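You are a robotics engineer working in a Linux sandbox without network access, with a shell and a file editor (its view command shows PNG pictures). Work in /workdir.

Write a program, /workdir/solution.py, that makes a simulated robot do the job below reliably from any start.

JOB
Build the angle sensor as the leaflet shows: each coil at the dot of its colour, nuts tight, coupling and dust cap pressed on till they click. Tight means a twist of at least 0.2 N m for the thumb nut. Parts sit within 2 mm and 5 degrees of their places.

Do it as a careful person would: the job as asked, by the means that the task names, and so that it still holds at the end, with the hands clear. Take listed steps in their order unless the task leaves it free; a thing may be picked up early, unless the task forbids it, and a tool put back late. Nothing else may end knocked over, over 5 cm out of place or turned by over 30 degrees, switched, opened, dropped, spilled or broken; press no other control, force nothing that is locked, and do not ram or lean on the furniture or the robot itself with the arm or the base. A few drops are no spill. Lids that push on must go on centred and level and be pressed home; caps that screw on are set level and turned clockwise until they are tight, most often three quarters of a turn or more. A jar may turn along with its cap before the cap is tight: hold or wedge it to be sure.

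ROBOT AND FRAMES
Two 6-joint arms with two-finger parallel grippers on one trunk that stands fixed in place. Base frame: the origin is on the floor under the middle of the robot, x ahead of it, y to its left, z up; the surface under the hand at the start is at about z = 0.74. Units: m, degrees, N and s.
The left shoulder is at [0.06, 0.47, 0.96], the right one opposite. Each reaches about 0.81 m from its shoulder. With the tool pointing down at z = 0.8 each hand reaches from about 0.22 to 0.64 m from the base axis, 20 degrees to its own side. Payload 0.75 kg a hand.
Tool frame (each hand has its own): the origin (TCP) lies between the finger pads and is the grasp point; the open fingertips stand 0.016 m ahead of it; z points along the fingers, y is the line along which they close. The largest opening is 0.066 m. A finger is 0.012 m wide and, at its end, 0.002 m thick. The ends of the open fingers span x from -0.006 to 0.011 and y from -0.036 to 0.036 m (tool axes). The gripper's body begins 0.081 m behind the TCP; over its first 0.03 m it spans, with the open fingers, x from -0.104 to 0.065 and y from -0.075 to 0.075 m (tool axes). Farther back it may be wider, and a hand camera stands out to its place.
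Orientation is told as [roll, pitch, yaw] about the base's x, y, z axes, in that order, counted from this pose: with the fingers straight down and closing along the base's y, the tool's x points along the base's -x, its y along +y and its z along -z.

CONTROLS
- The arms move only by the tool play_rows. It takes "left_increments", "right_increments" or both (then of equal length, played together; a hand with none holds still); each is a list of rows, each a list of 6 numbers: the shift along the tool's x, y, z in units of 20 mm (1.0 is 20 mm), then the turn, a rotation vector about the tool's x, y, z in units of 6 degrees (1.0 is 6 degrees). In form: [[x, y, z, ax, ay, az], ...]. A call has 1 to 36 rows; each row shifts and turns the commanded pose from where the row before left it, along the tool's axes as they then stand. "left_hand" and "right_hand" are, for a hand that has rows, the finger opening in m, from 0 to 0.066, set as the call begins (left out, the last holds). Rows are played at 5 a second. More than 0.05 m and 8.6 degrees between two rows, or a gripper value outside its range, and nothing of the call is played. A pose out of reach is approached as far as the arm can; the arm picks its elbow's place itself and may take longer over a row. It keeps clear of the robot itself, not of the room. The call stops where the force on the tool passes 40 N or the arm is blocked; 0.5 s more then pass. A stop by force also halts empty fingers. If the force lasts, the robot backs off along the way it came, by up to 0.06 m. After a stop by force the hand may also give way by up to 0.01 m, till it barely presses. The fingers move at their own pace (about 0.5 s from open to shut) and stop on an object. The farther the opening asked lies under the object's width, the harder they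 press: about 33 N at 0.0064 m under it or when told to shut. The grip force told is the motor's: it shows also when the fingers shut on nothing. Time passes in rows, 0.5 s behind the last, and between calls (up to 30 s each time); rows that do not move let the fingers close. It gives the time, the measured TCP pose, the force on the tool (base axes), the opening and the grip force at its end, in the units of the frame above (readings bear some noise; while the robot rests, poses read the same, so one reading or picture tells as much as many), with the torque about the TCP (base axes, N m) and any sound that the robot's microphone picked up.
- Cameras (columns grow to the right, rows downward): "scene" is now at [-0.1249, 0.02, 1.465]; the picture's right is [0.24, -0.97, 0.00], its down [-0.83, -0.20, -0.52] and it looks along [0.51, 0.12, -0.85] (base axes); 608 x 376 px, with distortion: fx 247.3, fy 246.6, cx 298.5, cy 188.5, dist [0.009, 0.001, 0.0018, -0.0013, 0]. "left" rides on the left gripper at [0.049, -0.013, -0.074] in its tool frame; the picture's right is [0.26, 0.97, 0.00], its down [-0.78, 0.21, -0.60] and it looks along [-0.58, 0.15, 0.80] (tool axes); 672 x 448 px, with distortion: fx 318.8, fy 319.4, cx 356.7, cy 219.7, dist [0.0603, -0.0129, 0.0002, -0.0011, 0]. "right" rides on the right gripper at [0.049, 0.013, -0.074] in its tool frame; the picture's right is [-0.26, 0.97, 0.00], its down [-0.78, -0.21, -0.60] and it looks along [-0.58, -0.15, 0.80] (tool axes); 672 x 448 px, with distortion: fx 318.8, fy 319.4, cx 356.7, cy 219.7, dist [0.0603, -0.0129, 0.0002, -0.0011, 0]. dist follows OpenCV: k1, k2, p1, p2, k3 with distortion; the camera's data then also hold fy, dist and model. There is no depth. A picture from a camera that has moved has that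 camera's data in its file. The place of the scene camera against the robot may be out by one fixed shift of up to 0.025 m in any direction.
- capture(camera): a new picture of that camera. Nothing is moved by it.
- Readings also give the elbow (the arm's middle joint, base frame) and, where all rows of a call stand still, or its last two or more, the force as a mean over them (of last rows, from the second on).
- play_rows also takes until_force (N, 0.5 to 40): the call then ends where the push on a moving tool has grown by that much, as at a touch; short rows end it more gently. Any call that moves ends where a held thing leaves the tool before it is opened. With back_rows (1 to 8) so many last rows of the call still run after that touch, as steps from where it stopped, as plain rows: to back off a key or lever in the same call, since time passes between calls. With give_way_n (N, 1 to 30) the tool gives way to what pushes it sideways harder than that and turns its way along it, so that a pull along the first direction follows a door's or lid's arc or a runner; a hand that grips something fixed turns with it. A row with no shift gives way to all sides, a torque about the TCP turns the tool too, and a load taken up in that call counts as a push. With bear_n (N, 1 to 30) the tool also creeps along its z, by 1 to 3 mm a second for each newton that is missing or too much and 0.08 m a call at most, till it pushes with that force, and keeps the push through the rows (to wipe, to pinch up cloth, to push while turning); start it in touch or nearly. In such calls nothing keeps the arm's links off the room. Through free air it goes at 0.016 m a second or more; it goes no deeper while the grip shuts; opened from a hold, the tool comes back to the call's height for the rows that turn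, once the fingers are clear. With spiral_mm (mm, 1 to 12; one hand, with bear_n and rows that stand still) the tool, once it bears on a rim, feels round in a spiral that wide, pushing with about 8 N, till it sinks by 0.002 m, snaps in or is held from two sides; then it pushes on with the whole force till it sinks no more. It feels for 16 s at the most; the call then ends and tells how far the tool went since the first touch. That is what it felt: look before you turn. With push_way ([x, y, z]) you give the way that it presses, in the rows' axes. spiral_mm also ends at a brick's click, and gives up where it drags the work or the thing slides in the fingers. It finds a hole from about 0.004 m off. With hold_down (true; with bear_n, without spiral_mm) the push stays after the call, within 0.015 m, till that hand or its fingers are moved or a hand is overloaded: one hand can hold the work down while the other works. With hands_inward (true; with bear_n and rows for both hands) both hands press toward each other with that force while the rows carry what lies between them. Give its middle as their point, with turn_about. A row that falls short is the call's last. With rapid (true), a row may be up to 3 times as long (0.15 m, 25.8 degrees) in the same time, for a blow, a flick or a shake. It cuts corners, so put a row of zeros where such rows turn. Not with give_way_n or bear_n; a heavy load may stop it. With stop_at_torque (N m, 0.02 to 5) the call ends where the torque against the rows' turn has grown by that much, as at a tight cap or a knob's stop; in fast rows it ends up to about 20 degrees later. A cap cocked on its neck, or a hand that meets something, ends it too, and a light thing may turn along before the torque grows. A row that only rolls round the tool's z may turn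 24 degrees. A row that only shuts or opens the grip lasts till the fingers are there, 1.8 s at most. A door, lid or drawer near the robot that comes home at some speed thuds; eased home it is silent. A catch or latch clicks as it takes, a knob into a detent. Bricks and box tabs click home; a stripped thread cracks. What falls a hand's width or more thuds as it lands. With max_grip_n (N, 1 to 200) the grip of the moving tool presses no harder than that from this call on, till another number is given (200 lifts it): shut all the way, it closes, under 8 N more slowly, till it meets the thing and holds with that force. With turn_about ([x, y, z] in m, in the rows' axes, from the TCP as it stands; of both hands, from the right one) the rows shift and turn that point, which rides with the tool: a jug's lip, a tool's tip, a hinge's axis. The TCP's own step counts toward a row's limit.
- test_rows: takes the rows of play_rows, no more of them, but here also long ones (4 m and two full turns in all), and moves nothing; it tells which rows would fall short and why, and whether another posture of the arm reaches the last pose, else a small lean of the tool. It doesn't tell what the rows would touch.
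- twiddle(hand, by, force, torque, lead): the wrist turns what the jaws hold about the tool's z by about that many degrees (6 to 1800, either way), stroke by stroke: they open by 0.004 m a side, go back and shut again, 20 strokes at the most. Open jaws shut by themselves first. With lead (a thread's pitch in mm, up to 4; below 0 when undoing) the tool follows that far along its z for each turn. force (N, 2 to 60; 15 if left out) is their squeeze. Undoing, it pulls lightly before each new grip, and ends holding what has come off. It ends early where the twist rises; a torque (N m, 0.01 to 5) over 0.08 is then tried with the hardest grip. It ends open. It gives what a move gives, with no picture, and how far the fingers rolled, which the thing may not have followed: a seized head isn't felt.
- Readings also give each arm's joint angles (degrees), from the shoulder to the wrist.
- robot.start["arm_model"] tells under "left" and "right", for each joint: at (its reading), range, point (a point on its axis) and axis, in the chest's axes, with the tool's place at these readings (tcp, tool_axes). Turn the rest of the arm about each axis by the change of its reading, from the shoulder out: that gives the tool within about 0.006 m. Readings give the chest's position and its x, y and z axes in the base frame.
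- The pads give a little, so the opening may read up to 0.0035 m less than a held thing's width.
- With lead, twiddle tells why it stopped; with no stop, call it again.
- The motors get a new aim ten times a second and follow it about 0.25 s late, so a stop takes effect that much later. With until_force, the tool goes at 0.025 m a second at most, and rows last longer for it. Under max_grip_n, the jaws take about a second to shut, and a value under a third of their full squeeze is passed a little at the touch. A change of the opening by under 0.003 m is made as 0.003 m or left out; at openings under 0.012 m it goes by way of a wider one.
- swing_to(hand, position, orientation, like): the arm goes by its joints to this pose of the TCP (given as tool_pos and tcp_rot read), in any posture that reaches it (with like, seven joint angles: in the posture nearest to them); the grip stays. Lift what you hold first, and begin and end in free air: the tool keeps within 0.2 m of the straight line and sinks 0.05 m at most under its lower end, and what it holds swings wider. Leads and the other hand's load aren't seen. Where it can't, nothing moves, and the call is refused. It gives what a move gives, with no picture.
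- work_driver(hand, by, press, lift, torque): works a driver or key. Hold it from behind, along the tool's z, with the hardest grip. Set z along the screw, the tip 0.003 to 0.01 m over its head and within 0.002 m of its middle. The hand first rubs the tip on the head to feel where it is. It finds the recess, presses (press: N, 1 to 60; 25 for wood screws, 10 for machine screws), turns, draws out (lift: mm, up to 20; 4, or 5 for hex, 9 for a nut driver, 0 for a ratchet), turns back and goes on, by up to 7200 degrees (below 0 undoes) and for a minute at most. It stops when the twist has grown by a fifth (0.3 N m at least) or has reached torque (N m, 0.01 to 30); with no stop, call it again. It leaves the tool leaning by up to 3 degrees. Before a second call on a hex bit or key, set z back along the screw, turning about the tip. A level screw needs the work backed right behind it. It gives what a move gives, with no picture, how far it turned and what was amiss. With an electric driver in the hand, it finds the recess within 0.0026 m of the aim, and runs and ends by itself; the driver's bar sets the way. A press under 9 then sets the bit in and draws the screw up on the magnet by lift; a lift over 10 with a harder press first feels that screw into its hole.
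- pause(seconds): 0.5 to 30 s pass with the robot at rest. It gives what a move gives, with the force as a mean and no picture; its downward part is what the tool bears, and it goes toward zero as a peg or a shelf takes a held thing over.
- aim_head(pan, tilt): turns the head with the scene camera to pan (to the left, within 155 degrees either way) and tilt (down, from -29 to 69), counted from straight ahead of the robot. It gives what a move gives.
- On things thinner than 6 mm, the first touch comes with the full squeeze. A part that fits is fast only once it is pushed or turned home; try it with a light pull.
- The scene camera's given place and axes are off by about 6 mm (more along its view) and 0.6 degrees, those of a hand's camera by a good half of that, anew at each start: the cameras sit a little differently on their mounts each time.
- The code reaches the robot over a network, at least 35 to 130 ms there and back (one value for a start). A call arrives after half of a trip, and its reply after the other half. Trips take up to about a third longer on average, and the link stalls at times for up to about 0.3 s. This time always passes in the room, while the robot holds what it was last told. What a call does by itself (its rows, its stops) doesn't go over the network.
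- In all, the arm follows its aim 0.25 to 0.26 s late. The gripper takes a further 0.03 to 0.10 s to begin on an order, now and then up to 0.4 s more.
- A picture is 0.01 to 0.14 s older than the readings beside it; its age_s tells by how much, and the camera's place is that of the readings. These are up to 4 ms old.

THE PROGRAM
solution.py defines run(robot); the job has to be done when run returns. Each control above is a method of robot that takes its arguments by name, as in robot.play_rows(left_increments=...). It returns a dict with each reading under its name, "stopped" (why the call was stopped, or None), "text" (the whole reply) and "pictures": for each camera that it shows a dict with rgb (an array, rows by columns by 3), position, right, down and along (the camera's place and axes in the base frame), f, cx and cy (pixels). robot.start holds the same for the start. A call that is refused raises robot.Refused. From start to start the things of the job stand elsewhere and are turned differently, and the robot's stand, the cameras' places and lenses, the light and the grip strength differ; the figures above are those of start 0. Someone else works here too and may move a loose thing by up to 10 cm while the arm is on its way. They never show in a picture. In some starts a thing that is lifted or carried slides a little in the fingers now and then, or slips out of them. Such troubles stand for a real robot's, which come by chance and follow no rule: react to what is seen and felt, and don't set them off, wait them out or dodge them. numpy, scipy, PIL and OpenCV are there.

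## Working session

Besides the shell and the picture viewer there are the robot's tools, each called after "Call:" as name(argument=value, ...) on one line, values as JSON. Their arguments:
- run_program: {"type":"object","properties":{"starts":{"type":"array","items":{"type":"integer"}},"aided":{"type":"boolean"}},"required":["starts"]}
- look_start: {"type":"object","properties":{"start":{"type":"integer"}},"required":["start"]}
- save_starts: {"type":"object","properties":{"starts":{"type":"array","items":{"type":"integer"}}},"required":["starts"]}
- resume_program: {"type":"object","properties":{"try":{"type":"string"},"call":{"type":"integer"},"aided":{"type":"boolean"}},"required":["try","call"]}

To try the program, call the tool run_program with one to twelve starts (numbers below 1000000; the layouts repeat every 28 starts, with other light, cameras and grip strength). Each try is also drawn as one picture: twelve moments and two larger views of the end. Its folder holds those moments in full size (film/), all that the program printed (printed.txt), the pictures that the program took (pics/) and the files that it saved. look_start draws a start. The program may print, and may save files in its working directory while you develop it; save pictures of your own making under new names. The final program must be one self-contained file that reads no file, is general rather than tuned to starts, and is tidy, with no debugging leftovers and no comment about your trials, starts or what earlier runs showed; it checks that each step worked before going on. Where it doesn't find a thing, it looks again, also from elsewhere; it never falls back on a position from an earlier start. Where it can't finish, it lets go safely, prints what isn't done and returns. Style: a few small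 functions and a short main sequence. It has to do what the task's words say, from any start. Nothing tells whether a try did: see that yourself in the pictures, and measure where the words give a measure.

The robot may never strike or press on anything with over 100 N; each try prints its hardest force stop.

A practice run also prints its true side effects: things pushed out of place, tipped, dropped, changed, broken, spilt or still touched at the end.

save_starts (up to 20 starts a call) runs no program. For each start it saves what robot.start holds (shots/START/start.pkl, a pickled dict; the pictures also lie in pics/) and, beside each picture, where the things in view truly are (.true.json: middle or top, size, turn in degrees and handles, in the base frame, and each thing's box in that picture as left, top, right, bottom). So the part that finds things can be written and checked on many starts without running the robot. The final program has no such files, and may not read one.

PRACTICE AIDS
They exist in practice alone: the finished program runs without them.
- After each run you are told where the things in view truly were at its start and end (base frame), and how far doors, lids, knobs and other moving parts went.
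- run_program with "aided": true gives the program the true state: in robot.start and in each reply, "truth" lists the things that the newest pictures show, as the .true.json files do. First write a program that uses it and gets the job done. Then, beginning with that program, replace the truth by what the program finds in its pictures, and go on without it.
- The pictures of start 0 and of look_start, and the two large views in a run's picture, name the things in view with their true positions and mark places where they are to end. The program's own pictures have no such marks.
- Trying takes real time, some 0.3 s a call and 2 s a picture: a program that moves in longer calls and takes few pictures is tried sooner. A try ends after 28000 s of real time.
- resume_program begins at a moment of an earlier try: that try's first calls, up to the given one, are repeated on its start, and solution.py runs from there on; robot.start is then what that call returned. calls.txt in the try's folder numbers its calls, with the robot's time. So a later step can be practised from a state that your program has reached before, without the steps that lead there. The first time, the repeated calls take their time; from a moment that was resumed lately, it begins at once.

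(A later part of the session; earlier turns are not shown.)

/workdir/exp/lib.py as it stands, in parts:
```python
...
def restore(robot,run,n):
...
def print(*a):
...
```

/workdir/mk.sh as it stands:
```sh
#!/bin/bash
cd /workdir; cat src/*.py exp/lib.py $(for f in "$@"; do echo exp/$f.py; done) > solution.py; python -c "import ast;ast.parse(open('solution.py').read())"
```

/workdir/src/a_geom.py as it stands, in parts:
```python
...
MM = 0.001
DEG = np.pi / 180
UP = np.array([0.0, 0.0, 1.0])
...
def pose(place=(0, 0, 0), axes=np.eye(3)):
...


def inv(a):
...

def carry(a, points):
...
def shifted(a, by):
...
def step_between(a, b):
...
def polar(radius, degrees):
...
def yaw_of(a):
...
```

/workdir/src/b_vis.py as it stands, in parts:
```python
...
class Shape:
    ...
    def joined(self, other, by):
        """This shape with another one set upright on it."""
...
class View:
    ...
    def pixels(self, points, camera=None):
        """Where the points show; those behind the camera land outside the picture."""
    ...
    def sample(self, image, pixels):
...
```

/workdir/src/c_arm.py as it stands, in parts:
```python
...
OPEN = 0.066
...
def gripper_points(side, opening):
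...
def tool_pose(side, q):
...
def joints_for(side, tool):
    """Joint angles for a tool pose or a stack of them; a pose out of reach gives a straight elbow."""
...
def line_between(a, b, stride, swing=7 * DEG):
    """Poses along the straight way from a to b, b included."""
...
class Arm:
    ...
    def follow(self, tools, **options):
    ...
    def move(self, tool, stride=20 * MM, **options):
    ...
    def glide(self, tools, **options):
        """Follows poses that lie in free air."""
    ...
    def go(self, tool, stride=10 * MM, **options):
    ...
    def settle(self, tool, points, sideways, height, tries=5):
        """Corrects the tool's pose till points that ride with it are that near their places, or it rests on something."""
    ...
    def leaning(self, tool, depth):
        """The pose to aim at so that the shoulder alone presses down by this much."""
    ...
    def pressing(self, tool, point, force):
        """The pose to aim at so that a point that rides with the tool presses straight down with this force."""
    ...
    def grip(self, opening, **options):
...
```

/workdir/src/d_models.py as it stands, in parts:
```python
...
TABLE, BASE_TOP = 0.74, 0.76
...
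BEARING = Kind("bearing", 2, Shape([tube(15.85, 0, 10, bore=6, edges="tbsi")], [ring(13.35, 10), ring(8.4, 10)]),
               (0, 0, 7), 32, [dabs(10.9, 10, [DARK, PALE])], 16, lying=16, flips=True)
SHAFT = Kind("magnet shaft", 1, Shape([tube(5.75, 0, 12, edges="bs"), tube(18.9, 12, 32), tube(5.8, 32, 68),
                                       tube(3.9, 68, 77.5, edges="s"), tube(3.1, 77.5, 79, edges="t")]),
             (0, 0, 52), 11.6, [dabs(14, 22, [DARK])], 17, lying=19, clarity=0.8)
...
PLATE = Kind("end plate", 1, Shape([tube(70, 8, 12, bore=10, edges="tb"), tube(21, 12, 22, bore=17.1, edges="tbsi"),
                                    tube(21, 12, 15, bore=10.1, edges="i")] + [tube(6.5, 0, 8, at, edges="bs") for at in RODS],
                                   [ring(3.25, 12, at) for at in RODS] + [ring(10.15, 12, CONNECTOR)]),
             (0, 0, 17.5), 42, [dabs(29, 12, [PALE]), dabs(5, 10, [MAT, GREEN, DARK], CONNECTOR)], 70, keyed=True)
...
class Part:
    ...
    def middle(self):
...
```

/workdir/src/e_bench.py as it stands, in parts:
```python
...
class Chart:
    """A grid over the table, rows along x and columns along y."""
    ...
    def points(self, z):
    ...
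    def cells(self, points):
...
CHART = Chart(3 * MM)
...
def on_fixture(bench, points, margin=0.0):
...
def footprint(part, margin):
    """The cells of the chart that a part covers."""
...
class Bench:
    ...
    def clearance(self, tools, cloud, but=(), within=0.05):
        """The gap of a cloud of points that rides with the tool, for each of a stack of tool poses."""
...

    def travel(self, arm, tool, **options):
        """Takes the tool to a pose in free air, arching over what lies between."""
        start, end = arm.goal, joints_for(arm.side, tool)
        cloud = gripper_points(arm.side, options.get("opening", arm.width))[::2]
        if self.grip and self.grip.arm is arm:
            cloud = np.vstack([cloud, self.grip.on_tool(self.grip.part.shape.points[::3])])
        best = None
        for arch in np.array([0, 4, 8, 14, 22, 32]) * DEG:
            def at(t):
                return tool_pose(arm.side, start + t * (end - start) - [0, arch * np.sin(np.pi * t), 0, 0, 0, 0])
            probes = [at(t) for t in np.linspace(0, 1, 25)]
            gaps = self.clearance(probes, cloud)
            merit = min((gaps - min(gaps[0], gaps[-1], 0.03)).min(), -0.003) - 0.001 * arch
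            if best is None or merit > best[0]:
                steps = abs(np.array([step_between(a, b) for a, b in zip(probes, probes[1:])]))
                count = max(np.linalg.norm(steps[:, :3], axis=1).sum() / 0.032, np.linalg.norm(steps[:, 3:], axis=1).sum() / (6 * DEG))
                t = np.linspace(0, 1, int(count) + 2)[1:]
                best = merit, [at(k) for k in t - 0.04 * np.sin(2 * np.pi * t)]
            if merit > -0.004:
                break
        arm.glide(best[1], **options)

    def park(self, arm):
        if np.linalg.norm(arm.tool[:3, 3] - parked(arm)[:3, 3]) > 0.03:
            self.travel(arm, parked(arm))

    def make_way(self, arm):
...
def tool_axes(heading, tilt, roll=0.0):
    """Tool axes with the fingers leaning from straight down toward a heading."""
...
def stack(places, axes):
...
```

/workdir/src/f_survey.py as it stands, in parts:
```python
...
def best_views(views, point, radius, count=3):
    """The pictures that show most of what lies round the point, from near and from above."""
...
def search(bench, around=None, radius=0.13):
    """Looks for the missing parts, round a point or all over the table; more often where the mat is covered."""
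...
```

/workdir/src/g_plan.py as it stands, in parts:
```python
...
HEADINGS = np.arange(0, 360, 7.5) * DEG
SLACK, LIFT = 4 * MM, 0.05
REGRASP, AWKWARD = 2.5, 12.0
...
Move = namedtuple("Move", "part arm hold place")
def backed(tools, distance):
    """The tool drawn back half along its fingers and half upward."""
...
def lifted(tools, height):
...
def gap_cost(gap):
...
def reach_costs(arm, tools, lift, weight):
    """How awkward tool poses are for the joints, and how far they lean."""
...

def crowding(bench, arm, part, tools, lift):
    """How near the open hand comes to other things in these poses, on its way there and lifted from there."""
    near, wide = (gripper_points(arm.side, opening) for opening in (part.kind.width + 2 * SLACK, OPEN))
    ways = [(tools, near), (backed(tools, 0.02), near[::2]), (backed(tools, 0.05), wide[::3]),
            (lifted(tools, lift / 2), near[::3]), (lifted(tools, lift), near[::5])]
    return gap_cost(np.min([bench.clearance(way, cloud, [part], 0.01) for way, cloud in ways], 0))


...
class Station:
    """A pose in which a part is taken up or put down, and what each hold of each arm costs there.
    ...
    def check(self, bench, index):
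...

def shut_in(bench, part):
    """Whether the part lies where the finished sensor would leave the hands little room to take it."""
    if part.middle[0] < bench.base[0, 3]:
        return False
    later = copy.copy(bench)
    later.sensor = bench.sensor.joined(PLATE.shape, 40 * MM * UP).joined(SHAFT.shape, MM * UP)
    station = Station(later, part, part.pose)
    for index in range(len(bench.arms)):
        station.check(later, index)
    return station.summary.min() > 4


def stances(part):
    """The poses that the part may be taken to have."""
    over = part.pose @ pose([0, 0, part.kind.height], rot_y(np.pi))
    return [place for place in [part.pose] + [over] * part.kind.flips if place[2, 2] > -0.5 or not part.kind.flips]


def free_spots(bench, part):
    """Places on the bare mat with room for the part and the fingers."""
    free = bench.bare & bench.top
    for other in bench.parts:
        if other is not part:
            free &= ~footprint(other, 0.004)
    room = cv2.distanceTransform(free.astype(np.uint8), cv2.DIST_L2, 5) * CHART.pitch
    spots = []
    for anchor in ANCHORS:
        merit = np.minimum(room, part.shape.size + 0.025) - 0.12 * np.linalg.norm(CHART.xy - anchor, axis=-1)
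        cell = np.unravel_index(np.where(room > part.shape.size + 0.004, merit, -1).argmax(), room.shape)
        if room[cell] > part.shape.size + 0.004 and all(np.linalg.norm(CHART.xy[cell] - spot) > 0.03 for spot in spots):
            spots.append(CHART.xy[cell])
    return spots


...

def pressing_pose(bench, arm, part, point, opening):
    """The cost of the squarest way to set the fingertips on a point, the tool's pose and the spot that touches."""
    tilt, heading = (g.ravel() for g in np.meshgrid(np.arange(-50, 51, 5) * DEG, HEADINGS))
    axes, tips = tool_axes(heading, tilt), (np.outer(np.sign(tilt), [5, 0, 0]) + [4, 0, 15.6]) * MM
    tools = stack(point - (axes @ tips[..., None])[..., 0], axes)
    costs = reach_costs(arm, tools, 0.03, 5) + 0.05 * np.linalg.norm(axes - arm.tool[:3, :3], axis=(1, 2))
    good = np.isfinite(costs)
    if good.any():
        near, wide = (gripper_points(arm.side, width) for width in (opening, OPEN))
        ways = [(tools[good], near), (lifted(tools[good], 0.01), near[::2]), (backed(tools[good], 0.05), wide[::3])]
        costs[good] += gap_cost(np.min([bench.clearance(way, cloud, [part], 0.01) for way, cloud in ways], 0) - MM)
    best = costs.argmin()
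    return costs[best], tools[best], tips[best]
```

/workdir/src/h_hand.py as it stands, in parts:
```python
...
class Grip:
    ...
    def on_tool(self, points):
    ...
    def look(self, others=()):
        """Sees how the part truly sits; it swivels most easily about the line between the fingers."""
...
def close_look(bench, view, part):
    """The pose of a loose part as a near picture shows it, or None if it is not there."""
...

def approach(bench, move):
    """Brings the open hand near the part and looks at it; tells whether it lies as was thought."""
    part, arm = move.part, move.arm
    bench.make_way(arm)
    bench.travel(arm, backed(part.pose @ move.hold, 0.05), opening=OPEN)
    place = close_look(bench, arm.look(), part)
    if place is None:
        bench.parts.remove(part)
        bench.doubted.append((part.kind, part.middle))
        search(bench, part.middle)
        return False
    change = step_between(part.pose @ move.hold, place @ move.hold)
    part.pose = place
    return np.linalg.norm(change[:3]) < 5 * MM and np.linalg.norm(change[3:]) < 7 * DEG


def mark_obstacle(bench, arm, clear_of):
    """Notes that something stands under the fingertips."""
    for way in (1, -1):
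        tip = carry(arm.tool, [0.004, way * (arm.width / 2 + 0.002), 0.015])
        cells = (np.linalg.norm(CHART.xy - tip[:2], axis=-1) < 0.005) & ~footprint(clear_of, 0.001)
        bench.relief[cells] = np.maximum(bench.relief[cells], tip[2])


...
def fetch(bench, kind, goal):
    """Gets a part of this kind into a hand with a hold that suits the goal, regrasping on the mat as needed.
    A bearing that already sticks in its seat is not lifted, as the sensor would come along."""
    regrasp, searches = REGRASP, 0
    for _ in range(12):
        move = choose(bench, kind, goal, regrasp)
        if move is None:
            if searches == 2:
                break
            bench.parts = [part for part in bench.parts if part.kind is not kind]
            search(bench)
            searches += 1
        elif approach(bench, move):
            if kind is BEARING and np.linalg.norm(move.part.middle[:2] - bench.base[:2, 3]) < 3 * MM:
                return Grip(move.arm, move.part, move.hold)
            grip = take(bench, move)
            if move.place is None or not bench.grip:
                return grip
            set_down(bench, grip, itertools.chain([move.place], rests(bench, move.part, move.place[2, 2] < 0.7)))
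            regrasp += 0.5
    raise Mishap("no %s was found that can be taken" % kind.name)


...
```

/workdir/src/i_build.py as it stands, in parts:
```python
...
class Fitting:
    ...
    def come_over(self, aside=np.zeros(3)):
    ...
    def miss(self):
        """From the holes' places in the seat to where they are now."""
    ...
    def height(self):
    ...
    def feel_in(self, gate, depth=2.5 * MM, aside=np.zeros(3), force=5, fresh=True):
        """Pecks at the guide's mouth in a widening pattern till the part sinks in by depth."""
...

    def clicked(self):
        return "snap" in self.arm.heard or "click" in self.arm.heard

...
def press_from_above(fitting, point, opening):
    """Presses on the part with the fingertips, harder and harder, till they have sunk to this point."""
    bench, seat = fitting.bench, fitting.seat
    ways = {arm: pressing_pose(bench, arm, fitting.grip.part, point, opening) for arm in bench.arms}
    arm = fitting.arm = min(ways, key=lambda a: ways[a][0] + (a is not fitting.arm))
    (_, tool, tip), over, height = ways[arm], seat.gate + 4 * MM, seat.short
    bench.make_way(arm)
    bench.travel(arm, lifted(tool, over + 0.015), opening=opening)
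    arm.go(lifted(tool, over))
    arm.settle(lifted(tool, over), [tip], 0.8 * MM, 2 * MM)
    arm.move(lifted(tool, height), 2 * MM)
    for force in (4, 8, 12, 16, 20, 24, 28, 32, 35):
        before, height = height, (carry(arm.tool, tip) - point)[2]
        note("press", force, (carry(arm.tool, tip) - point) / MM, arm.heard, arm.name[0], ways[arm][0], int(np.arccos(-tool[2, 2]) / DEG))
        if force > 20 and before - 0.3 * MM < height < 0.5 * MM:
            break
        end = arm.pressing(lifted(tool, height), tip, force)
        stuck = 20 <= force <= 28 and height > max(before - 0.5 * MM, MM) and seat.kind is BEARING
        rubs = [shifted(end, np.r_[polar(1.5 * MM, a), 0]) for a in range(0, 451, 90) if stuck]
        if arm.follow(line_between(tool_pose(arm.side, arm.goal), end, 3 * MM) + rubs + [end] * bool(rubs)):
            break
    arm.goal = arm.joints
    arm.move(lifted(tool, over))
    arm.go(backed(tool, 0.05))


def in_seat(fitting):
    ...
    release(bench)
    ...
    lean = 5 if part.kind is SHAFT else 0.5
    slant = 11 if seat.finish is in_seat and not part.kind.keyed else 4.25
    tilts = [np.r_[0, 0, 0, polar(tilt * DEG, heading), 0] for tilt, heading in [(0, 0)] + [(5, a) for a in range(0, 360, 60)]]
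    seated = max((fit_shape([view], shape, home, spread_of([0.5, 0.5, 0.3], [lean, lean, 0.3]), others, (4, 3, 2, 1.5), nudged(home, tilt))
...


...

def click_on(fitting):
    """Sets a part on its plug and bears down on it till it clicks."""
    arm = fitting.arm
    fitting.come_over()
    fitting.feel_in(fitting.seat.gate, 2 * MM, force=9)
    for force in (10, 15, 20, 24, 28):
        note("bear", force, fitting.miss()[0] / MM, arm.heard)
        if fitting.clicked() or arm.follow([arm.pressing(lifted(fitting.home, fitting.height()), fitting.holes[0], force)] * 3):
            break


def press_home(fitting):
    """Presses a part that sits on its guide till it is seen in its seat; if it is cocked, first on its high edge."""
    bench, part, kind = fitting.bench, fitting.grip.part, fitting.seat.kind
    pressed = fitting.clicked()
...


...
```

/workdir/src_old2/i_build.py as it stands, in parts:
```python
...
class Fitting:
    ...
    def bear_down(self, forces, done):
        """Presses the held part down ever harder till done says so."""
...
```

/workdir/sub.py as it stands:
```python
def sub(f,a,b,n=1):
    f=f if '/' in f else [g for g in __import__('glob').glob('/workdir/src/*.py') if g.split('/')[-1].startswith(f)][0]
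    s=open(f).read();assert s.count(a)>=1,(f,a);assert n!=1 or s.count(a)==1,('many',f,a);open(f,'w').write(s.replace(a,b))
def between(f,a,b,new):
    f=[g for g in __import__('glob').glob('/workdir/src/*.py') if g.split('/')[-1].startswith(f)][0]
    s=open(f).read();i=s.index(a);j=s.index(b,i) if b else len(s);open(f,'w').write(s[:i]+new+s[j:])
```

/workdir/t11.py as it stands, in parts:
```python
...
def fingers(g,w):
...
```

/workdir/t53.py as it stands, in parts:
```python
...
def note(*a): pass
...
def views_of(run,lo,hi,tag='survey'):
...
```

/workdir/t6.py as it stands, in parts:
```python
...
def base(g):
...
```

View /workdir/v/a.png

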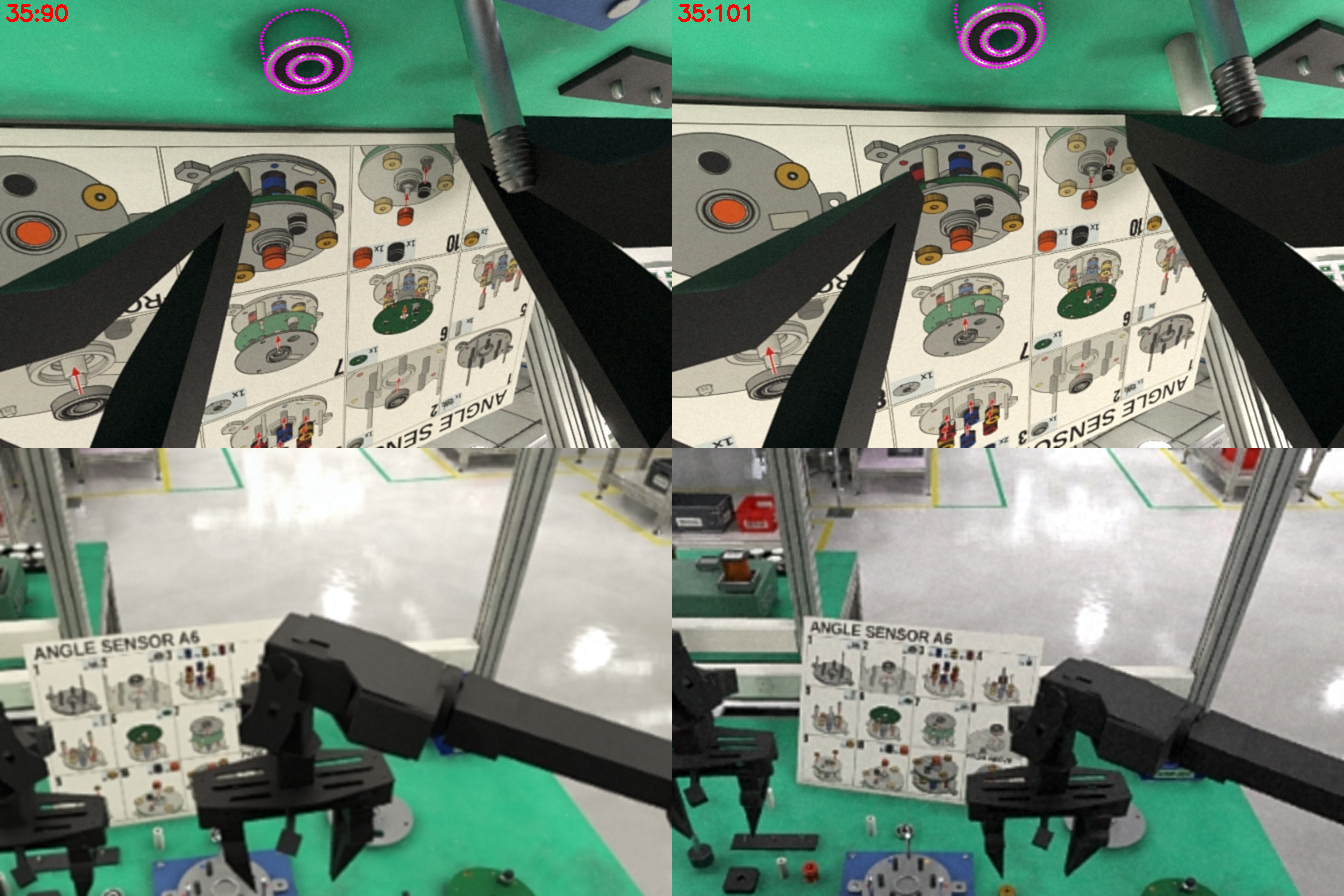

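```bash
cd /workdir && cat > t62.py <<'E'
from t53 import *
import re,time
for run in('053_start35','053_start16','050_start4','053_start10','053_start27'):
    cks=sorted(int(re.findall(r'ck(\d+)',f)[0]) for f in glob.glob(f'runs/{run}/ck*'))
    b=restore(R,run,cks[0]);p=max((p for p in b.parts if p.kind is BEARING),key=lambda p:p.middle[0])
    s=Station(b,p,p.pose);[s.check(b,k) for k in(0,1)]
    print(run,'base',b.base[:2,3].round(3),round(yaw_of(b.base)/DEG),'bearing',p.middle.round(3),'cost',s.summary.min().round(1))
    point=carry(p.pose,[0,0,.006]);out=[]
    tilt, heading = (g.ravel() for g in np.meshgrid(np.arange(-50, 51, 5) * DEG, HEADINGS))
    axes, tips = tool_axes(heading, tilt), (np.outer(np.sign(tilt), [5, 0, 0]) + [4, 0, 15.6]) * MM
    tools = stack(point - (axes @ tips[..., None])[..., 0], axes)
    for arm in b.arms:
        c=reach_costs(arm,tools,.05,0)
        for i in np.flatnonzero(c<5):
            g=[b.clearance(lifted(tools[i],h)[None],gripper_points(arm.side,0.),[p],.03)[0]/MM for h in(0,.02,.04,.06)]
            cl=gripper_points(arm.side,0.);g0=b.clearance(tools[i][None],cl[cl[:,2]<-.01],[p],.03)[0]/MM
            out.append((round(min(g[1:]+[g0]),1),arm.name[0],round(tilt[i]/DEG),heading[i]/DEG//1,round(c[i],1),np.round([g0]+g).astype(int).tolist()))
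    [print('   ',*o) for o in sorted(out,reverse=True)[:5]]
    t=time.time()
    for dx in(20,0,-15,-25):
        row=[]
        for dy in range(-100,101,20):
            q=Part(BEARING,shifted(p.pose,[dx*MM,dy*MM,0]));c=copy.copy(b);c.parts=[o for o in b.parts if o is not p]
            s=Station(c,q,q.pose);[s.check(c,k) for k in(0,1)];row.append(min(99,round(float(s.summary.min()),1)))
        print(dx,row)
    print(time.time()-t)
E
python t62.py
```

```text
053_start35 base [ 0.52 -0.05] 0 bearing [ 0.65 -0.06  0.74] cost 3.3
    12.8 r 50 52.0 0.9 [13, 6, 23, 27, 30]
    11.8 r 45 45.0 1.0 [12, 6, 17, 20, 27]
    8.0 r 45 37.0 0.7 [8, 6, 11, 13, 23]
    6.4 r 50 45.0 0.5 [6, 6, 18, 20, 25]
    6.2 r -45 232.0 1.4 [6, 6, 23, 27, 30]
20 [1.3, 1.6, 1.8, 2.3, 3.3, 99, 99, 99, 99, 99, 99]
0 [1.1, 1.2, 1.4, 1.6, 2.0, 3.3, 10.9, 99, 99, 99, 3.3]
-15 [0.9, 1.0, 1.1, 1.3, 2.5, 3.9, 8.7, 99, 99, 99, 3.7]
-25 [0.8, 0.9, 1.1, 2.8, 7.3, 6.0, 99, 99, 99, 99, 99]
3.92787504196167
053_start16 base [0.53 0.05] -1 bearing [0.66 0.06 0.75] cost 4.7
    11.2 l 50 315.0 1.1 [11, 7, 20, 27, 30]
    6.2 l 50 322.0 0.8 [6, 6, 18, 20, 25]
    5.6 l 50 330.0 0.8 [6, 6, 11, 12, 19]
    2.4 l 50 337.0 1.3 [2, 2, 3, 4, 16]
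    -1.0 l -45 150.0 1.3 [-1, -1, 3, 3, 3]
20 [99, 99, 99, 99, 99, 99, 99, 2.5, 2.0, 9.1, 1.3]
0 [8.8, 99, 99, 99, 99, 4.7, 99, 5.1, 1.3, 1.2, 0.9]
-15 [2.6, 11.1, 99, 99, 99, 3.4, 2.8, 2.0, 1.0, 0.9, 0.7]
-25 [3.4, 99, 99, 99, 99, 11.6, 6.0, 1.3, 0.9, 0.8, 0.6]
3.285593271255493
050_start4 base [0.52 0.14] 0 bearing [0.65 0.11 0.74] cost 3.5
    2.3 l 35 315.0 0.9 [2, 2, 6, 15, 30]
    2.1 l 50 0.0 0.7 [2, 2, 4, 5, 17]
    2.0 l 45 307.0 0.2 [2, 2, 2, 8, 23]
    2.0 l 35 345.0 1.2 [2, 2, 15, 23, 30]
    1.9 l 50 307.0 0.2 [2, 2, 2, 4, 17]
20 [99, 99, 99, 99, 9.1, 5.6, 2.3, 2.2, 1.9, 1.6, 1.5]
0 [99, 99, 9.1, 5.9, 3.0, 3.5, 2.2, 1.7, 1.6, 1.3, 1.2]
-15 [99, 9.0, 6.3, 2.4, 2.7, 1.8, 1.5, 1.4, 1.9, 1.2, 1.0]
-25 [10.4, 3.4, 2.7, 3.4, 2.5, 1.6, 1.5, 1.3, 1.3, 1.7, 0.9]
8.989558458328247
053_start10 base [0.52 0.1 ] 0 bearing [0.64 0.07 0.74] cost 2.6
    5.4 l 50 292.0 1.5 [5, 5, 6, 8, 16]
    2.9 l 45 307.0 0.3 [3, 3, 3, 3, 18]
    2.8 l 40 307.0 0.6 [3, 3, 3, 6, 23]
    2.2 l -35 127.0 1.3 [2, 2, 2, 4, 20]
    1.5 l 35 330.0 1.1 [1, 1, 5, 14, 30]
20 [99, 99, 99, 99, 99, 11.1, 3.7, 1.5, 2.0, 99, 3.7]
0 [2.8, 99, 99, 9.4, 3.2, 2.6, 1.4, 1.3, 0.9, 1.3, 0.7]
-15 [1.9, 99, 99, 99, 99, 11.5, 2.2, 1.4, 4.0, 1.6, 0.5]
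-25 [1.6, 99, 11.3, 99, 99, 99, 99, 99, 99, 99, 99]
10.103453874588013
053_start27 base [0.52 0.05] -1 bearing [0.66 0.1  0.74] cost 1.8
    18.8 l -35 135.0 1.3 [19, 6, 26, 30, 30]
    14.9 l -40 127.0 0.8 [15, 6, 26, 30, 30]
    12.5 l -40 135.0 0.4 [13, 6, 26, 30, 30]
    12.0 l -40 142.0 1.2 [12, 6, 25, 30, 30]
    11.5 l 40 330.0 0.4 [11, 6, 26, 30, 30]
20 [99, 99, 99, 99, 8.4, 2.8, 2.3, 1.7, 1.5, 1.3, 1.1]
0 [99, 99, 99, 4.0, 2.3, 1.8, 1.5, 1.3, 1.1, 1.0, 1.6]
-15 [99, 99, 10.2, 5.2, 1.7, 1.5, 1.3, 1.1, 0.9, 0.8, 4.1]
-25 [99, 99, 99, 10.6, 6.0, 1.5, 1.2, 3.0, 0.9, 0.7, 4.1]
4.86737322807312
```

```bash
cd /workdir && cat > t63.py <<'E'
from t53 import *
import re,time
ims=[]
for run in('053_start35','053_start16','050_start4','053_start10'):
    cks=sorted(int(re.findall(r'ck(\d+)',f)[0]) for f in glob.glob(f'runs/{run}/ck*'))
    b=restore(R,run,cks[0]);p=max((p for p in b.parts if p.kind is BEARING),key=lambda p:p.middle[0])
    V=best_views(views_of(run,0,cks[0]),p.middle,.06,3)
    C=Chart(.7*MM,(p.middle[0]-.11,p.middle[0]+.11),(p.middle[1]-.12,p.middle[1]+.12));P=C.points(TABLE)[:310,:340]
    im=V[0].sample(V[0].rgb,V[0].pixels(P))[...,::-1]
    r=np.clip((b.relief[CHART.cells(P)]-TABLE)/.03*255,0,255).astype(np.uint8);r=np.dstack([r]*3)
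    for q in b.parts: r[np.linalg.norm(P[...,:2]-q.middle[:2],axis=-1)<q.kind.patch,2]=255
    ims.append(np.vstack([im[::-1,::-1],r[::-1,::-1]]))
cv2.imwrite('v/a.png',np.hstack(ims))
E
python t63.py
```

```text
(no output)
```

View /workdir/v/a.png

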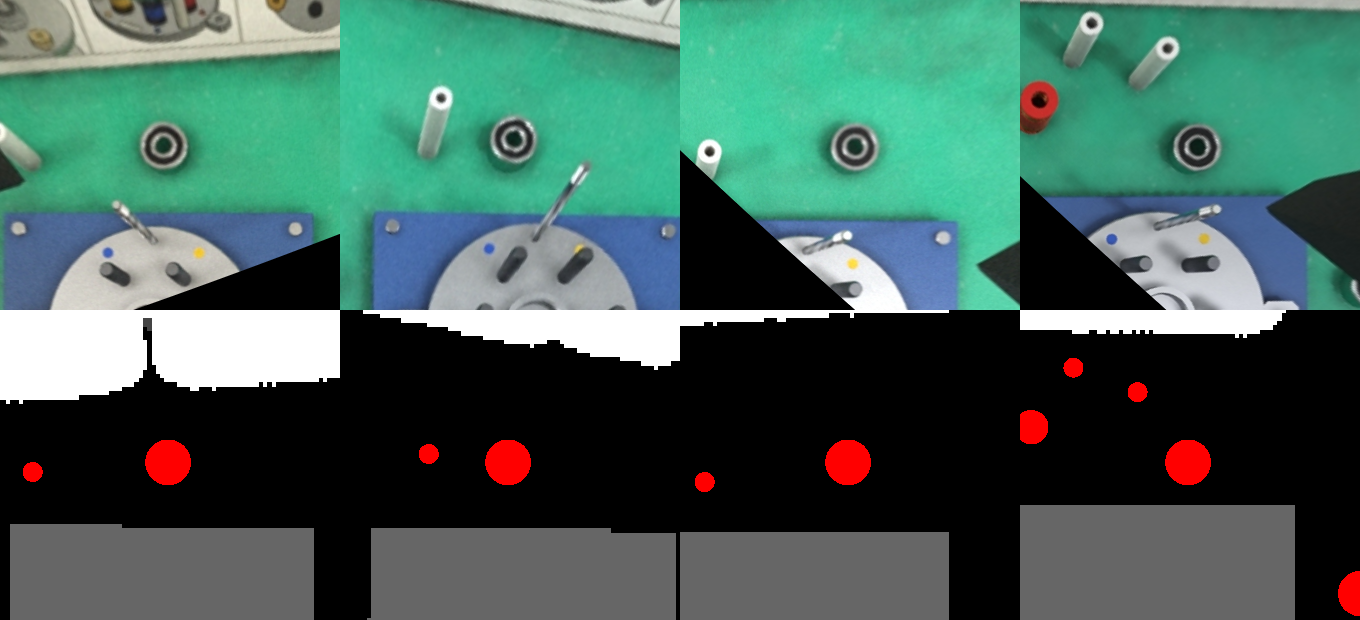

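```bash
cd /workdir && for r in 053_start10 053_start11 053_start12 053_start13 053_start14 053_start26 053_start27 053_start43 050_start2 050_start3 050_start5 050_start6 050_start8 050_start9; do echo "## $r"; awk '/===== 17/{f=1} f' runs/$r/notes.txt | awk '/=====/{printf "\n  %s: ",$4} /peck/{printf "%s ",$NF} /bear /{gsub(/[\[\]]/,"",$4);split($4,a,",");printf "b%s:%s%s ",$3,a[3],(NF>4?"*":"")} /press /{gsub(/[\[\]]/,"",$4);split($4,a,",");if($3==4||$3==35)printf "p%s:%s%s ",$3,a[3],(NF>7?"*":"")} /SEATED/{printf "S "} /!!/{printf "[%s] ",$0}'; echo; done | grep -v '^$' | cut -c1-330
```

```text
## 053_start10
  dust: -3.9 b10:6.1 b15:1.3 b20:-0.3* S 
  coupling: -0.7 -0.6 -0.7 -3.9 b10:6.1 b15:4.2 b20:3.4 b24:-1.2* S 
## 053_start11
  dust: -7.0 b10:3.0 b15:0.1 b20:-1.1* S 
  coupling: -3.6 b10:6.4 b15:4.4 b20:3.6 b24:-1.1* S 
## 053_start12
  dust: -8.4 b10:1.6 b15:0.7 b20:-0.4* S 
  coupling: -2.8 b10:7.2 b15:5.1 b20:4.3 b24:-0.3* S 
## 053_start13
  dust: -8.2 b10:1.8 b15:0.8 b20:0.7 b24:-0.2* S 
  coupling: -3.2 b10:6.8 b15:5.9 b20:5.5 b24:0.7* S 
## 053_start14
  dust: -6.6 b10:3.4 b15:0.6 b20:0.5 b24:0.4 b28:-0.2* S 
  coupling: -0.2 -0.1 -0.2 -0.4 -0.3 -4.6 b10:5.4 b15:4.4 b20:3.3 b24:-1.3* S 
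## 053_start26
  dust: -0.5 -0.4 -0.6 -0.3 -8.9 b10:1.1 b15:-0.4* S p4:0.7* p35:0.6* p4:0.6* S p4:0.6* p4:0.6* p35:0.5* S 
  coupling: -1.0 -1.1 -1.2 -1.1 -1.2 -1.3 -1.6 -1.7 -1.8 -1.8 -1.5 -2.1 b10:7.9 b15:8.0 b20:7.7 
## 053_start27
  dust: -8.1 b10:1.9 b15:0.9 b20:-0.0* S 
  coupling: -3.4 b10:6.6 b15:5.3 b20:3.8 b24:-0.8* S 
## 053_start43
  dust: -5.2 b10:4.8 b15:0.5 b20:-0.8* S 
  coupling: -0.4 -3.2 b10:6.8 b15:5.1 b20:3.8 b24:-0.9* S 
## 050_start2
  dust: -9.0 b10:1.0 b15:0.5 b20:0.3 b24:-0.7* S 
  coupling: -2.4 b10:7.6 b15:5.3 b20:4.9 b24:0.4* S 
## 050_start3
  dust: -7.4 b10:2.6 b15:0.5 b20:0.2 b24:-0.8* S 
  coupling: -3.4 b10:6.6 b15:4.4 b20:3.7 b24:3.1 b28:-1.9* S 
## 050_start5
  dust: -0.6 -8.7 b10:1.3 b15:0.6 b20:-0.5* S 
  coupling: -3.8 b10:6.2 b15:4.5 b20:3.3 b24:-1.1* S 
## 050_start6
  dust: -7.9 b10:2.1 b15:0.2* S 
  coupling: -0.9 -3.7 b10:6.3 b15:3.7 b20:2.5 b24:-1.8* S 
## 050_start8
  dust: -8.6 b10:1.4 b15:0.3 b20:0.1 b24:-0.6* S 
  coupling: -1.2 -4.0 b10:6.0 b15:3.2 b20:2.7 b24:-1.6* S 
## 050_start9
  dust: -0.5 -0.5 -0.6 -0.5 -0.8 -9.1 b10:0.9 b15:0.8 b20:0.4 b24:-0.4* S 
  coupling: [826 !! Trying again: something is in the way of the fingers] -4.2 b10:5.8 b15:4.3 b20:3.8 b24:-0.6* S 
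```

```bash
cd /workdir && rm -rf src_old4 && cp -r src src_old4 && cat > ed.py <<'E'
from sub import *
# B, C
between('i','def click_on(fitting):','def press_home','''def click_on(fitting):
    """Sets a part on its plug and bears down on it till it clicks."""
    fitting.come_over()
    for gate in fitting.seat.gate - np.arange(3) * MM:
        fitting.feel_in(gate, 2 * MM, force=9)
        fitting.bear_down(10)
        if fitting.height() < gate - 3.2 * MM:
            break
    for force in (15, 20, 24, 28):
        if fitting.clicked() or fitting.bear_down(force):
            break


''')
sub('i','''    def clicked(self):''','''    def bear_down(self, force):
        note("bear", force, self.miss()[0] / MM, self.arm.heard)
        return self.arm.follow([self.arm.pressing(lifted(self.home, self.height()), self.holes[0], force)] * 3)

    def clicked(self):''')
sub('i','''    slant = 11 if seat.finish is in_seat and not part.kind.keyed else 4.25
''','''    slant = 11 if seat.finish is in_seat and not part.kind.keyed or seat.begin is click_on and fitting.clicked() else 4.25
''')
# travel with a straight way out of and into tight places
between('e','    def travel(self, arm, tool, **options):','    def park(self','''    def way_out(self, arm, tool, cloud):
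        """Poses straight above the tool, from itself up to where it has plenty of room."""
        tools = np.array([shifted(tool, height * UP) for height in np.arange(0, 0.07, 0.012)])
        roomy = (self.clearance(tools, cloud, within=0.02) > 0.01) | (np.roll(arm.room(tools), -1) < -DEG)
        return list(tools[:np.argmax(np.r_[roomy[:-1], True]) + 1])

    def travel(self, arm, tool, **options):
        """Takes the tool to a pose in free air, arching over what lies between."""
        cloud = gripper_points(arm.side, options.get("opening", arm.width))[::2]
        if self.grip and self.grip.arm is arm:
            cloud = np.vstack([cloud, self.grip.on_tool(self.grip.part.shape.points[::3])])
        up, down = (self.way_out(arm, end, cloud) for end in (tool_pose(arm.side, arm.goal), tool))
        start, end, best = joints_for(arm.side, up[-1]), joints_for(arm.side, down[-1]), None
        for arch in np.array([0, 4, 8, 14, 22, 32]) * DEG:
            def at(t):
                return tool_pose(arm.side, start + t * (end - start) - [0, arch * np.sin(np.pi * t), 0, 0, 0, 0])
            probes = [at(t) for t in np.linspace(0, 1, 25)]
            gaps = self.clearance(probes, cloud)
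            merit = min((gaps - min(gaps[0], gaps[-1], 0.03)).min(), -0.003) - 0.001 * arch
            if best is None or merit > best[0]:
                steps = abs(np.array([step_between(a, b) for a, b in zip(probes, probes[1:])]))
                count = max(np.linalg.norm(steps[:, :3], axis=1).sum() / 0.032, np.linalg.norm(steps[:, 3:], axis=1).sum() / (6 * DEG))
                t = np.linspace(0, 1, int(count) + 2)[1:]
                best = merit, [at(k) for k in t - 0.04 * np.sin(2 * np.pi * t)]
            if merit > -0.004:
                break
        note("travel", len(up), len(down), best[0] / MM)
        arm.glide(up[1:] + best[1], **options)
        if down[1:]:
            arm.glide(down[::-1])

''')
# narrow approach
sub('g','''def crowding(bench, arm, part, tools, lift):
    """How near the open hand comes to other things in these poses, on its way there and lifted from there."""
    near, wide = (gripper_points(arm.side, opening) for opening in (part.kind.width + 2 * SLACK, OPEN))
''','''def gape(kind):
    """The opening with which the hand looks at a part before it takes it; a large one would be hidden by the fingers."""
    return OPEN if kind.keyed or kind.long else kind.width + 2 * SLACK


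def crowding(bench, arm, part, tools, lift):
    """How near the open hand comes to other things in these poses, on its way there and lifted from there."""
    near, wide = (gripper_points(arm.side, opening) for opening in (part.kind.width + 2 * SLACK, gape(part.kind)))
''')
sub('h','bench.travel(arm, backed(part.pose @ move.hold, 0.05), opening=OPEN)','bench.travel(arm, backed(part.pose @ move.hold, 0.05), opening=gape(part.kind))')
between('g','def shut_in(bench, part):','def stances','''def hardship(bench, part, place):
    """What the easiest hold costs that takes the part up from this pose."""
    station = Station(bench, part, place)
    for index in range(len(bench.arms)):
        station.check(bench, index)
    return station.summary.min()


def shut_in(bench, part):
    """Whether the part lies where the finished sensor would leave the hands little room to take it."""
    if part.middle[0] < bench.base[0, 3]:
        return False
    later = copy.copy(bench)
    later.sensor = bench.sensor.joined(PLATE.shape, 40 * MM * UP).joined(SHAFT.shape, MM * UP)
    return hardship(later, part, part.pose) > 3


''')
between('g','def free_spots(bench, part):','    spots = []','''def elbow_room(bench, part):
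    """For each cell of the chart, how far the mat round it is bare but for this part."""
    free = bench.bare & bench.top
    for other in bench.parts:
        if other is not part:
            free &= ~footprint(other, 0.004)
    return cv2.distanceTransform(free.astype(np.uint8), cv2.DIST_L2, 5) * CHART.pitch


def free_spots(bench, part):
    """Places on the bare mat with room for the part and the fingers."""
    room = elbow_room(bench, part)
''')
between('g','def pressing_pose(',None,'''def pressing_pose(bench, arm, part, point, openings, weight=5):
    """The cost of the squarest way to set the fingertips on a point, the tool's pose and the spot that touches.
    The hand has the first opening there and the second when it is drawn back."""
    tilt, heading = (g.ravel() for g in np.meshgrid(np.arange(-50, 51, 5) * DEG, HEADINGS))
    axes, tips = tool_axes(heading, tilt), (np.outer(np.sign(tilt), [5, 0, 0]) + [4, 0, 15.6]) * MM
    tools = stack(point - (axes @ tips[..., None])[..., 0], axes)
    costs = reach_costs(arm, tools, 0.03, weight) + 0.05 * np.linalg.norm(axes - arm.tool[:3, :3], axis=(1, 2))
    good = np.isfinite(costs)
    if good.any():
        near, wide = (gripper_points(arm.side, opening) for opening in openings)
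        ways = [(tools[good], near), (lifted(tools[good], 0.01), near[::2]), (backed(tools[good], 0.05), wide[::3])]
        costs[good] += gap_cost(np.min([bench.clearance(way, cloud, [part], 0.01) for way, cloud in ways], 0) - MM)
    best = costs.argmin()
    return costs[best], tools[best], tips[best]


def drag_way(bench, arm, part, tool):
    """The shift by which the tool best drags the part over the mat, and how hard the part is to take from there."""
    room, cloud, best = elbow_room(bench, part), gripper_points(arm.side, 0.0), (np.inf, None)
    for distance, heading in itertools.product((0.03, 0.05, 0.075), range(0, 360, 10)):
        steps = np.linspace(0, np.r_[polar(distance, heading), 0], 8)[1:]
        tools = np.array([shifted(tool, step) for step in steps])
        if (room[CHART.cells(part.middle + steps)].min() > part.kind.patch and arm.room(tools).min() > min(arm.room(tool), DEG)
                and bench.clearance(tools, cloud, [part], 0.01).min() > 2 * MM):
            best = min(best, (hardship(bench, part, shifted(part.pose, steps[-1])), steps[-1]), key=lambda way: way[0])
    return best[::-1]
''')
sub('i','pressing_pose(bench, arm, fitting.grip.part, point, opening)','pressing_pose(bench, arm, fitting.grip.part, point, (opening, OPEN))')
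between('h','def approach(bench, move):','def mark_obstacle','''def approach(bench, move, opening):
    """Brings the hand near the part and looks at it; tells whether it lies as was thought."""
    part, arm = move.part, move.arm
    bench.make_way(arm)
    bench.travel(arm, backed(part.pose @ move.hold, 0.05), opening=opening)
    place = close_look(bench, arm.look(), part)
    if place is None:
        bench.parts.remove(part)
        bench.doubted.append((part.kind, part.middle))
        search(bench, part.middle)
        return False
    change = step_between(part.pose @ move.hold, place @ move.hold)
    part.pose = place
    return np.linalg.norm(change[:3]) < 5 * MM and np.linalg.norm(change[3:]) < 7 * DEG


def drag_out(bench, part):
    """Hooks the shut fingertips into the bore of a bearing that is hard to take, and drags it to where that is easier."""
    for _ in range(3):
        flat = part in bench.parts and abs(part.pose[2, 2]) > 0.98 and not on_fixture(bench, part.middle)
        now = hardship(bench, part, stances(part)[0]) if flat else 0
        if now < 2.5:
            return
        ways = {arm: pressing_pose(bench, arm, part, part.middle + MM * UP, (0.0, 0.0), 0.5) for arm in bench.arms}
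        arm = min(ways, key=lambda a: ways[a][0])
        cost, tool, tip = ways[arm]
        by, then = drag_way(bench, arm, part, tool) if cost < 6 else (None, np.inf)
        note("drag", float(now), cost, arm.name, by is not None and by / MM, float(then), int(np.arccos(-tool[2, 2]) / DEG))
        if then > now - 0.7:
            return
        if approach(bench, Move(part, arm, inv(part.pose) @ tool, None), 0.0):
            tool = shifted(tool, part.middle + MM * UP - carry(tool, tip))
            arm.go(lifted(tool, 0.012))
            arm.settle(lifted(tool, 0.012), [tip], 1.2 * MM, 2 * MM)
            way = [tool] * 3 + line_between(tool, shifted(tool, by), 4 * MM)
            arm.follow([lifted(tool, 6 * MM), tool] + [arm.leaning(stop, 3 * MM) for stop in way])
            note("dragged", (carry(arm.tool, tip) - part.middle) / MM)
            part.pose, arm.goal = shifted(part.pose, (carry(arm.tool, tip) - part.middle) * [1, 1, 0]), arm.joints
            arm.go(lifted(arm.tool, 0.04), 6 * MM)


''')
sub('h','''    regrasp, searches = REGRASP, 0
    for _ in range(12):''','''    regrasp, searches = REGRASP, 0
    for part in [part for part in bench.parts if part.kind is kind is BEARING]:
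        drag_out(bench, part)
    for _ in range(12):''')
sub('h','elif approach(bench, move):','elif approach(bench, move, gape(kind)):')
E
python ed.py && ./mk.sh full && cat > t64.py <<'E'
from t53 import *
import re,time
for run in('053_start35','053_start16','050_start4','053_start10','053_start27','050_start7'):
    cks=sorted(int(re.findall(r'ck(\d+)',f)[0]) for f in glob.glob(f'runs/{run}/ck*'))
    b=restore(R,run,cks[0]);p=max((p for p in b.parts if p.kind is BEARING),key=lambda p:p.middle[0]);t=time.time()
    now=hardship(b,p,stances(p)[0])
    ways = {arm: pressing_pose(b, arm, p, p.middle + MM * UP, (0.0, 0.0), 0.5) for arm in b.arms}
    arm = min(ways, key=lambda a: ways[a][0]);cost,tool,tip=ways[arm]
    by,then=drag_way(b,arm,p,tool)
    print(run,cks[0],round(now,1),arm.name,round(cost,1),int(np.arccos(-tool[2, 2]) / DEG),round(np.arctan2(tool[1,2],tool[0,2])/DEG),by is not None and by/MM,then,round(time.time()-t,1),end=' ')
    if by is not None: p.pose=shifted(p.pose,by);print(shut_in(b,p))
E
python t64.py; cat dev.py | head -20; cat exp/res.py; cat exp/res.txt
```

```text
053_start35 88 3.3 right 1.0 50 45 [-25.65 -70.48   0.  ] 0.9603761 3.5 True
053_start16 87 4.7 left 1.3 50 -38 [-5.21 29.54  0.  ] 1000.0 0.5 True
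050_start4 86 3.5 left 2.5 45 -52 [-25.   43.3   0. ] 1.2454973 2.7 True
053_start10 84 2.6 left 1.6 45 -52 False inf 0.6 053_start27 83 1.8 left 0.6 45 -30 [-19.28  22.98   0.  ] 1.127625 2.7 False
050_start7 83 2.9 right 1.1 50 45 [-25.65 -70.48   0.  ] 0.8655367 3.9 True
import pickle,sys,glob,time
for _f in sorted(glob.glob('/workdir/src/*.py')): exec(compile(open(_f).read(),_f,'exec'))
from mont import mont
np.set_printoptions(precision=2,suppress=True,linewidth=200)
def campose(p):
    U,_,V=np.linalg.svd(np.stack([p['right'],p['down'],p['along']],1)); return pose(p['position'],U@V)
def darkmask(v):
    d=(v.smooth.max(2)<62).astype(np.uint8); d=cv2.morphologyEx(d,cv2.MORPH_OPEN,np.ones((5,5)))
    n,lab=cv2.connectedComponents(d); m=np.isin(lab,[l for l in set(lab[330,[5,100,570,666]])|set(lab[440,[60,150,560,620]]) if l])
    v.free&=1-cv2.dilate(m.astype(np.uint8),np.ones((7,7)))
def draw(v,items,s=2,crop=None,others=()):
    im=cv2.resize(v.rgb[...,::-1],None,fx=s,fy=s,interpolation=cv2.INTER_CUBIC)
    allp=[]
    for sh,T in items:
        e=visible_edges(v,sh,T,[o for o in list(items)+list(others) if o[1] is not T])
        allp.append(e.pixels)
        for p in e.pixels: cv2.circle(im,tuple(np.rint(((p+.5)*s-.5)*16).astype(int)),14,(255,0,255),-1,cv2.LINE_AA,4)
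    if crop:
        P=np.vstack(allp); c=(P.min(0)+P.max(0))/2*s if len(P) else np.array([300,200])*s
        im=cv2.getRectSubPix(im,(crop,crop) if np.isscalar(crop) else crop,tuple(map(float,np.rint(c))))
def run(robot):
    import glob
    best=[]
    for line in open('/workdir/exp/res.txt').read().strip().split('\n'):
        run_,n,upto=line.split()
        bench=restore(robot,run_,int(n))
        best.append((sum(np.linalg.norm(a.reading[:3,3]-robot.start[a.name+'_tool_pos']) for a in bench.arms),line))
    run_,n,upto=min(best)[1].split()
    if min(best)[0]>0.002: _print('MISMATCH',min(best))
    bench=restore(robot,run_,int(n));build(bench,int(upto))
036_start22 522 15
```

```bash
cd /workdir && cat > ed.py <<'E'
from sub import *
between('g','def drag_way(',None,'''def drag_way(bench, arm, part, tool):
    """The shift by which the tool best drags the part over the mat, and how hard the part is to take from there."""
    room, best = elbow_room(bench, part), (np.inf, None)
    rim = part.middle + [polar(part.kind.patch - 2 * MM, a) + (0,) for a in range(0, 360, 10)]
    cloud = np.vstack([gripper_points(arm.side, 0.0), carry(inv(tool), rim)])
    for distance, heading in itertools.product((0.03, 0.05, 0.075), range(0, 360, 6)):
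        steps = np.linspace(0, np.r_[polar(distance, heading), 0], 8)[1:]
        tools = np.array([shifted(tool, step) for step in steps])
        if (room[CHART.cells(part.middle + steps)].min() > part.kind.patch / 2 and arm.room(tools).min() > min(arm.room(tool), DEG)
                and bench.clearance(tools, cloud, [part], 0.01).min() > 2 * MM):
            best = min(best, (hardship(bench, part, shifted(part.pose, steps[-1])) + 3 * distance, steps[-1]), key=lambda way: way[0])
    return best[::-1]
''')
E
python ed.py; python t64.py
```

```text
053_start35 88 3.3 right 1.0 50 45 [-23.18 -71.33   0.  ] 1.1706114 4.5 True
053_start16 87 4.7 left 1.3 50 -38 [ 0. 30.  0.] 1000.09 0.5 True
050_start4 86 3.5 left 2.5 45 -52 [-25.   43.3   0. ] 1.3954973 3.1 True
053_start10 84 2.6 left 1.6 45 -52 False inf 0.8 053_start27 83 1.8 left 0.6 45 -30 [-20.07  22.29   0.  ] 1.2115246 5.6 False
050_start7 83 2.9 right 1.1 50 45 [-23.18 -71.33   0.  ] 1.0530297 5.8 True
```

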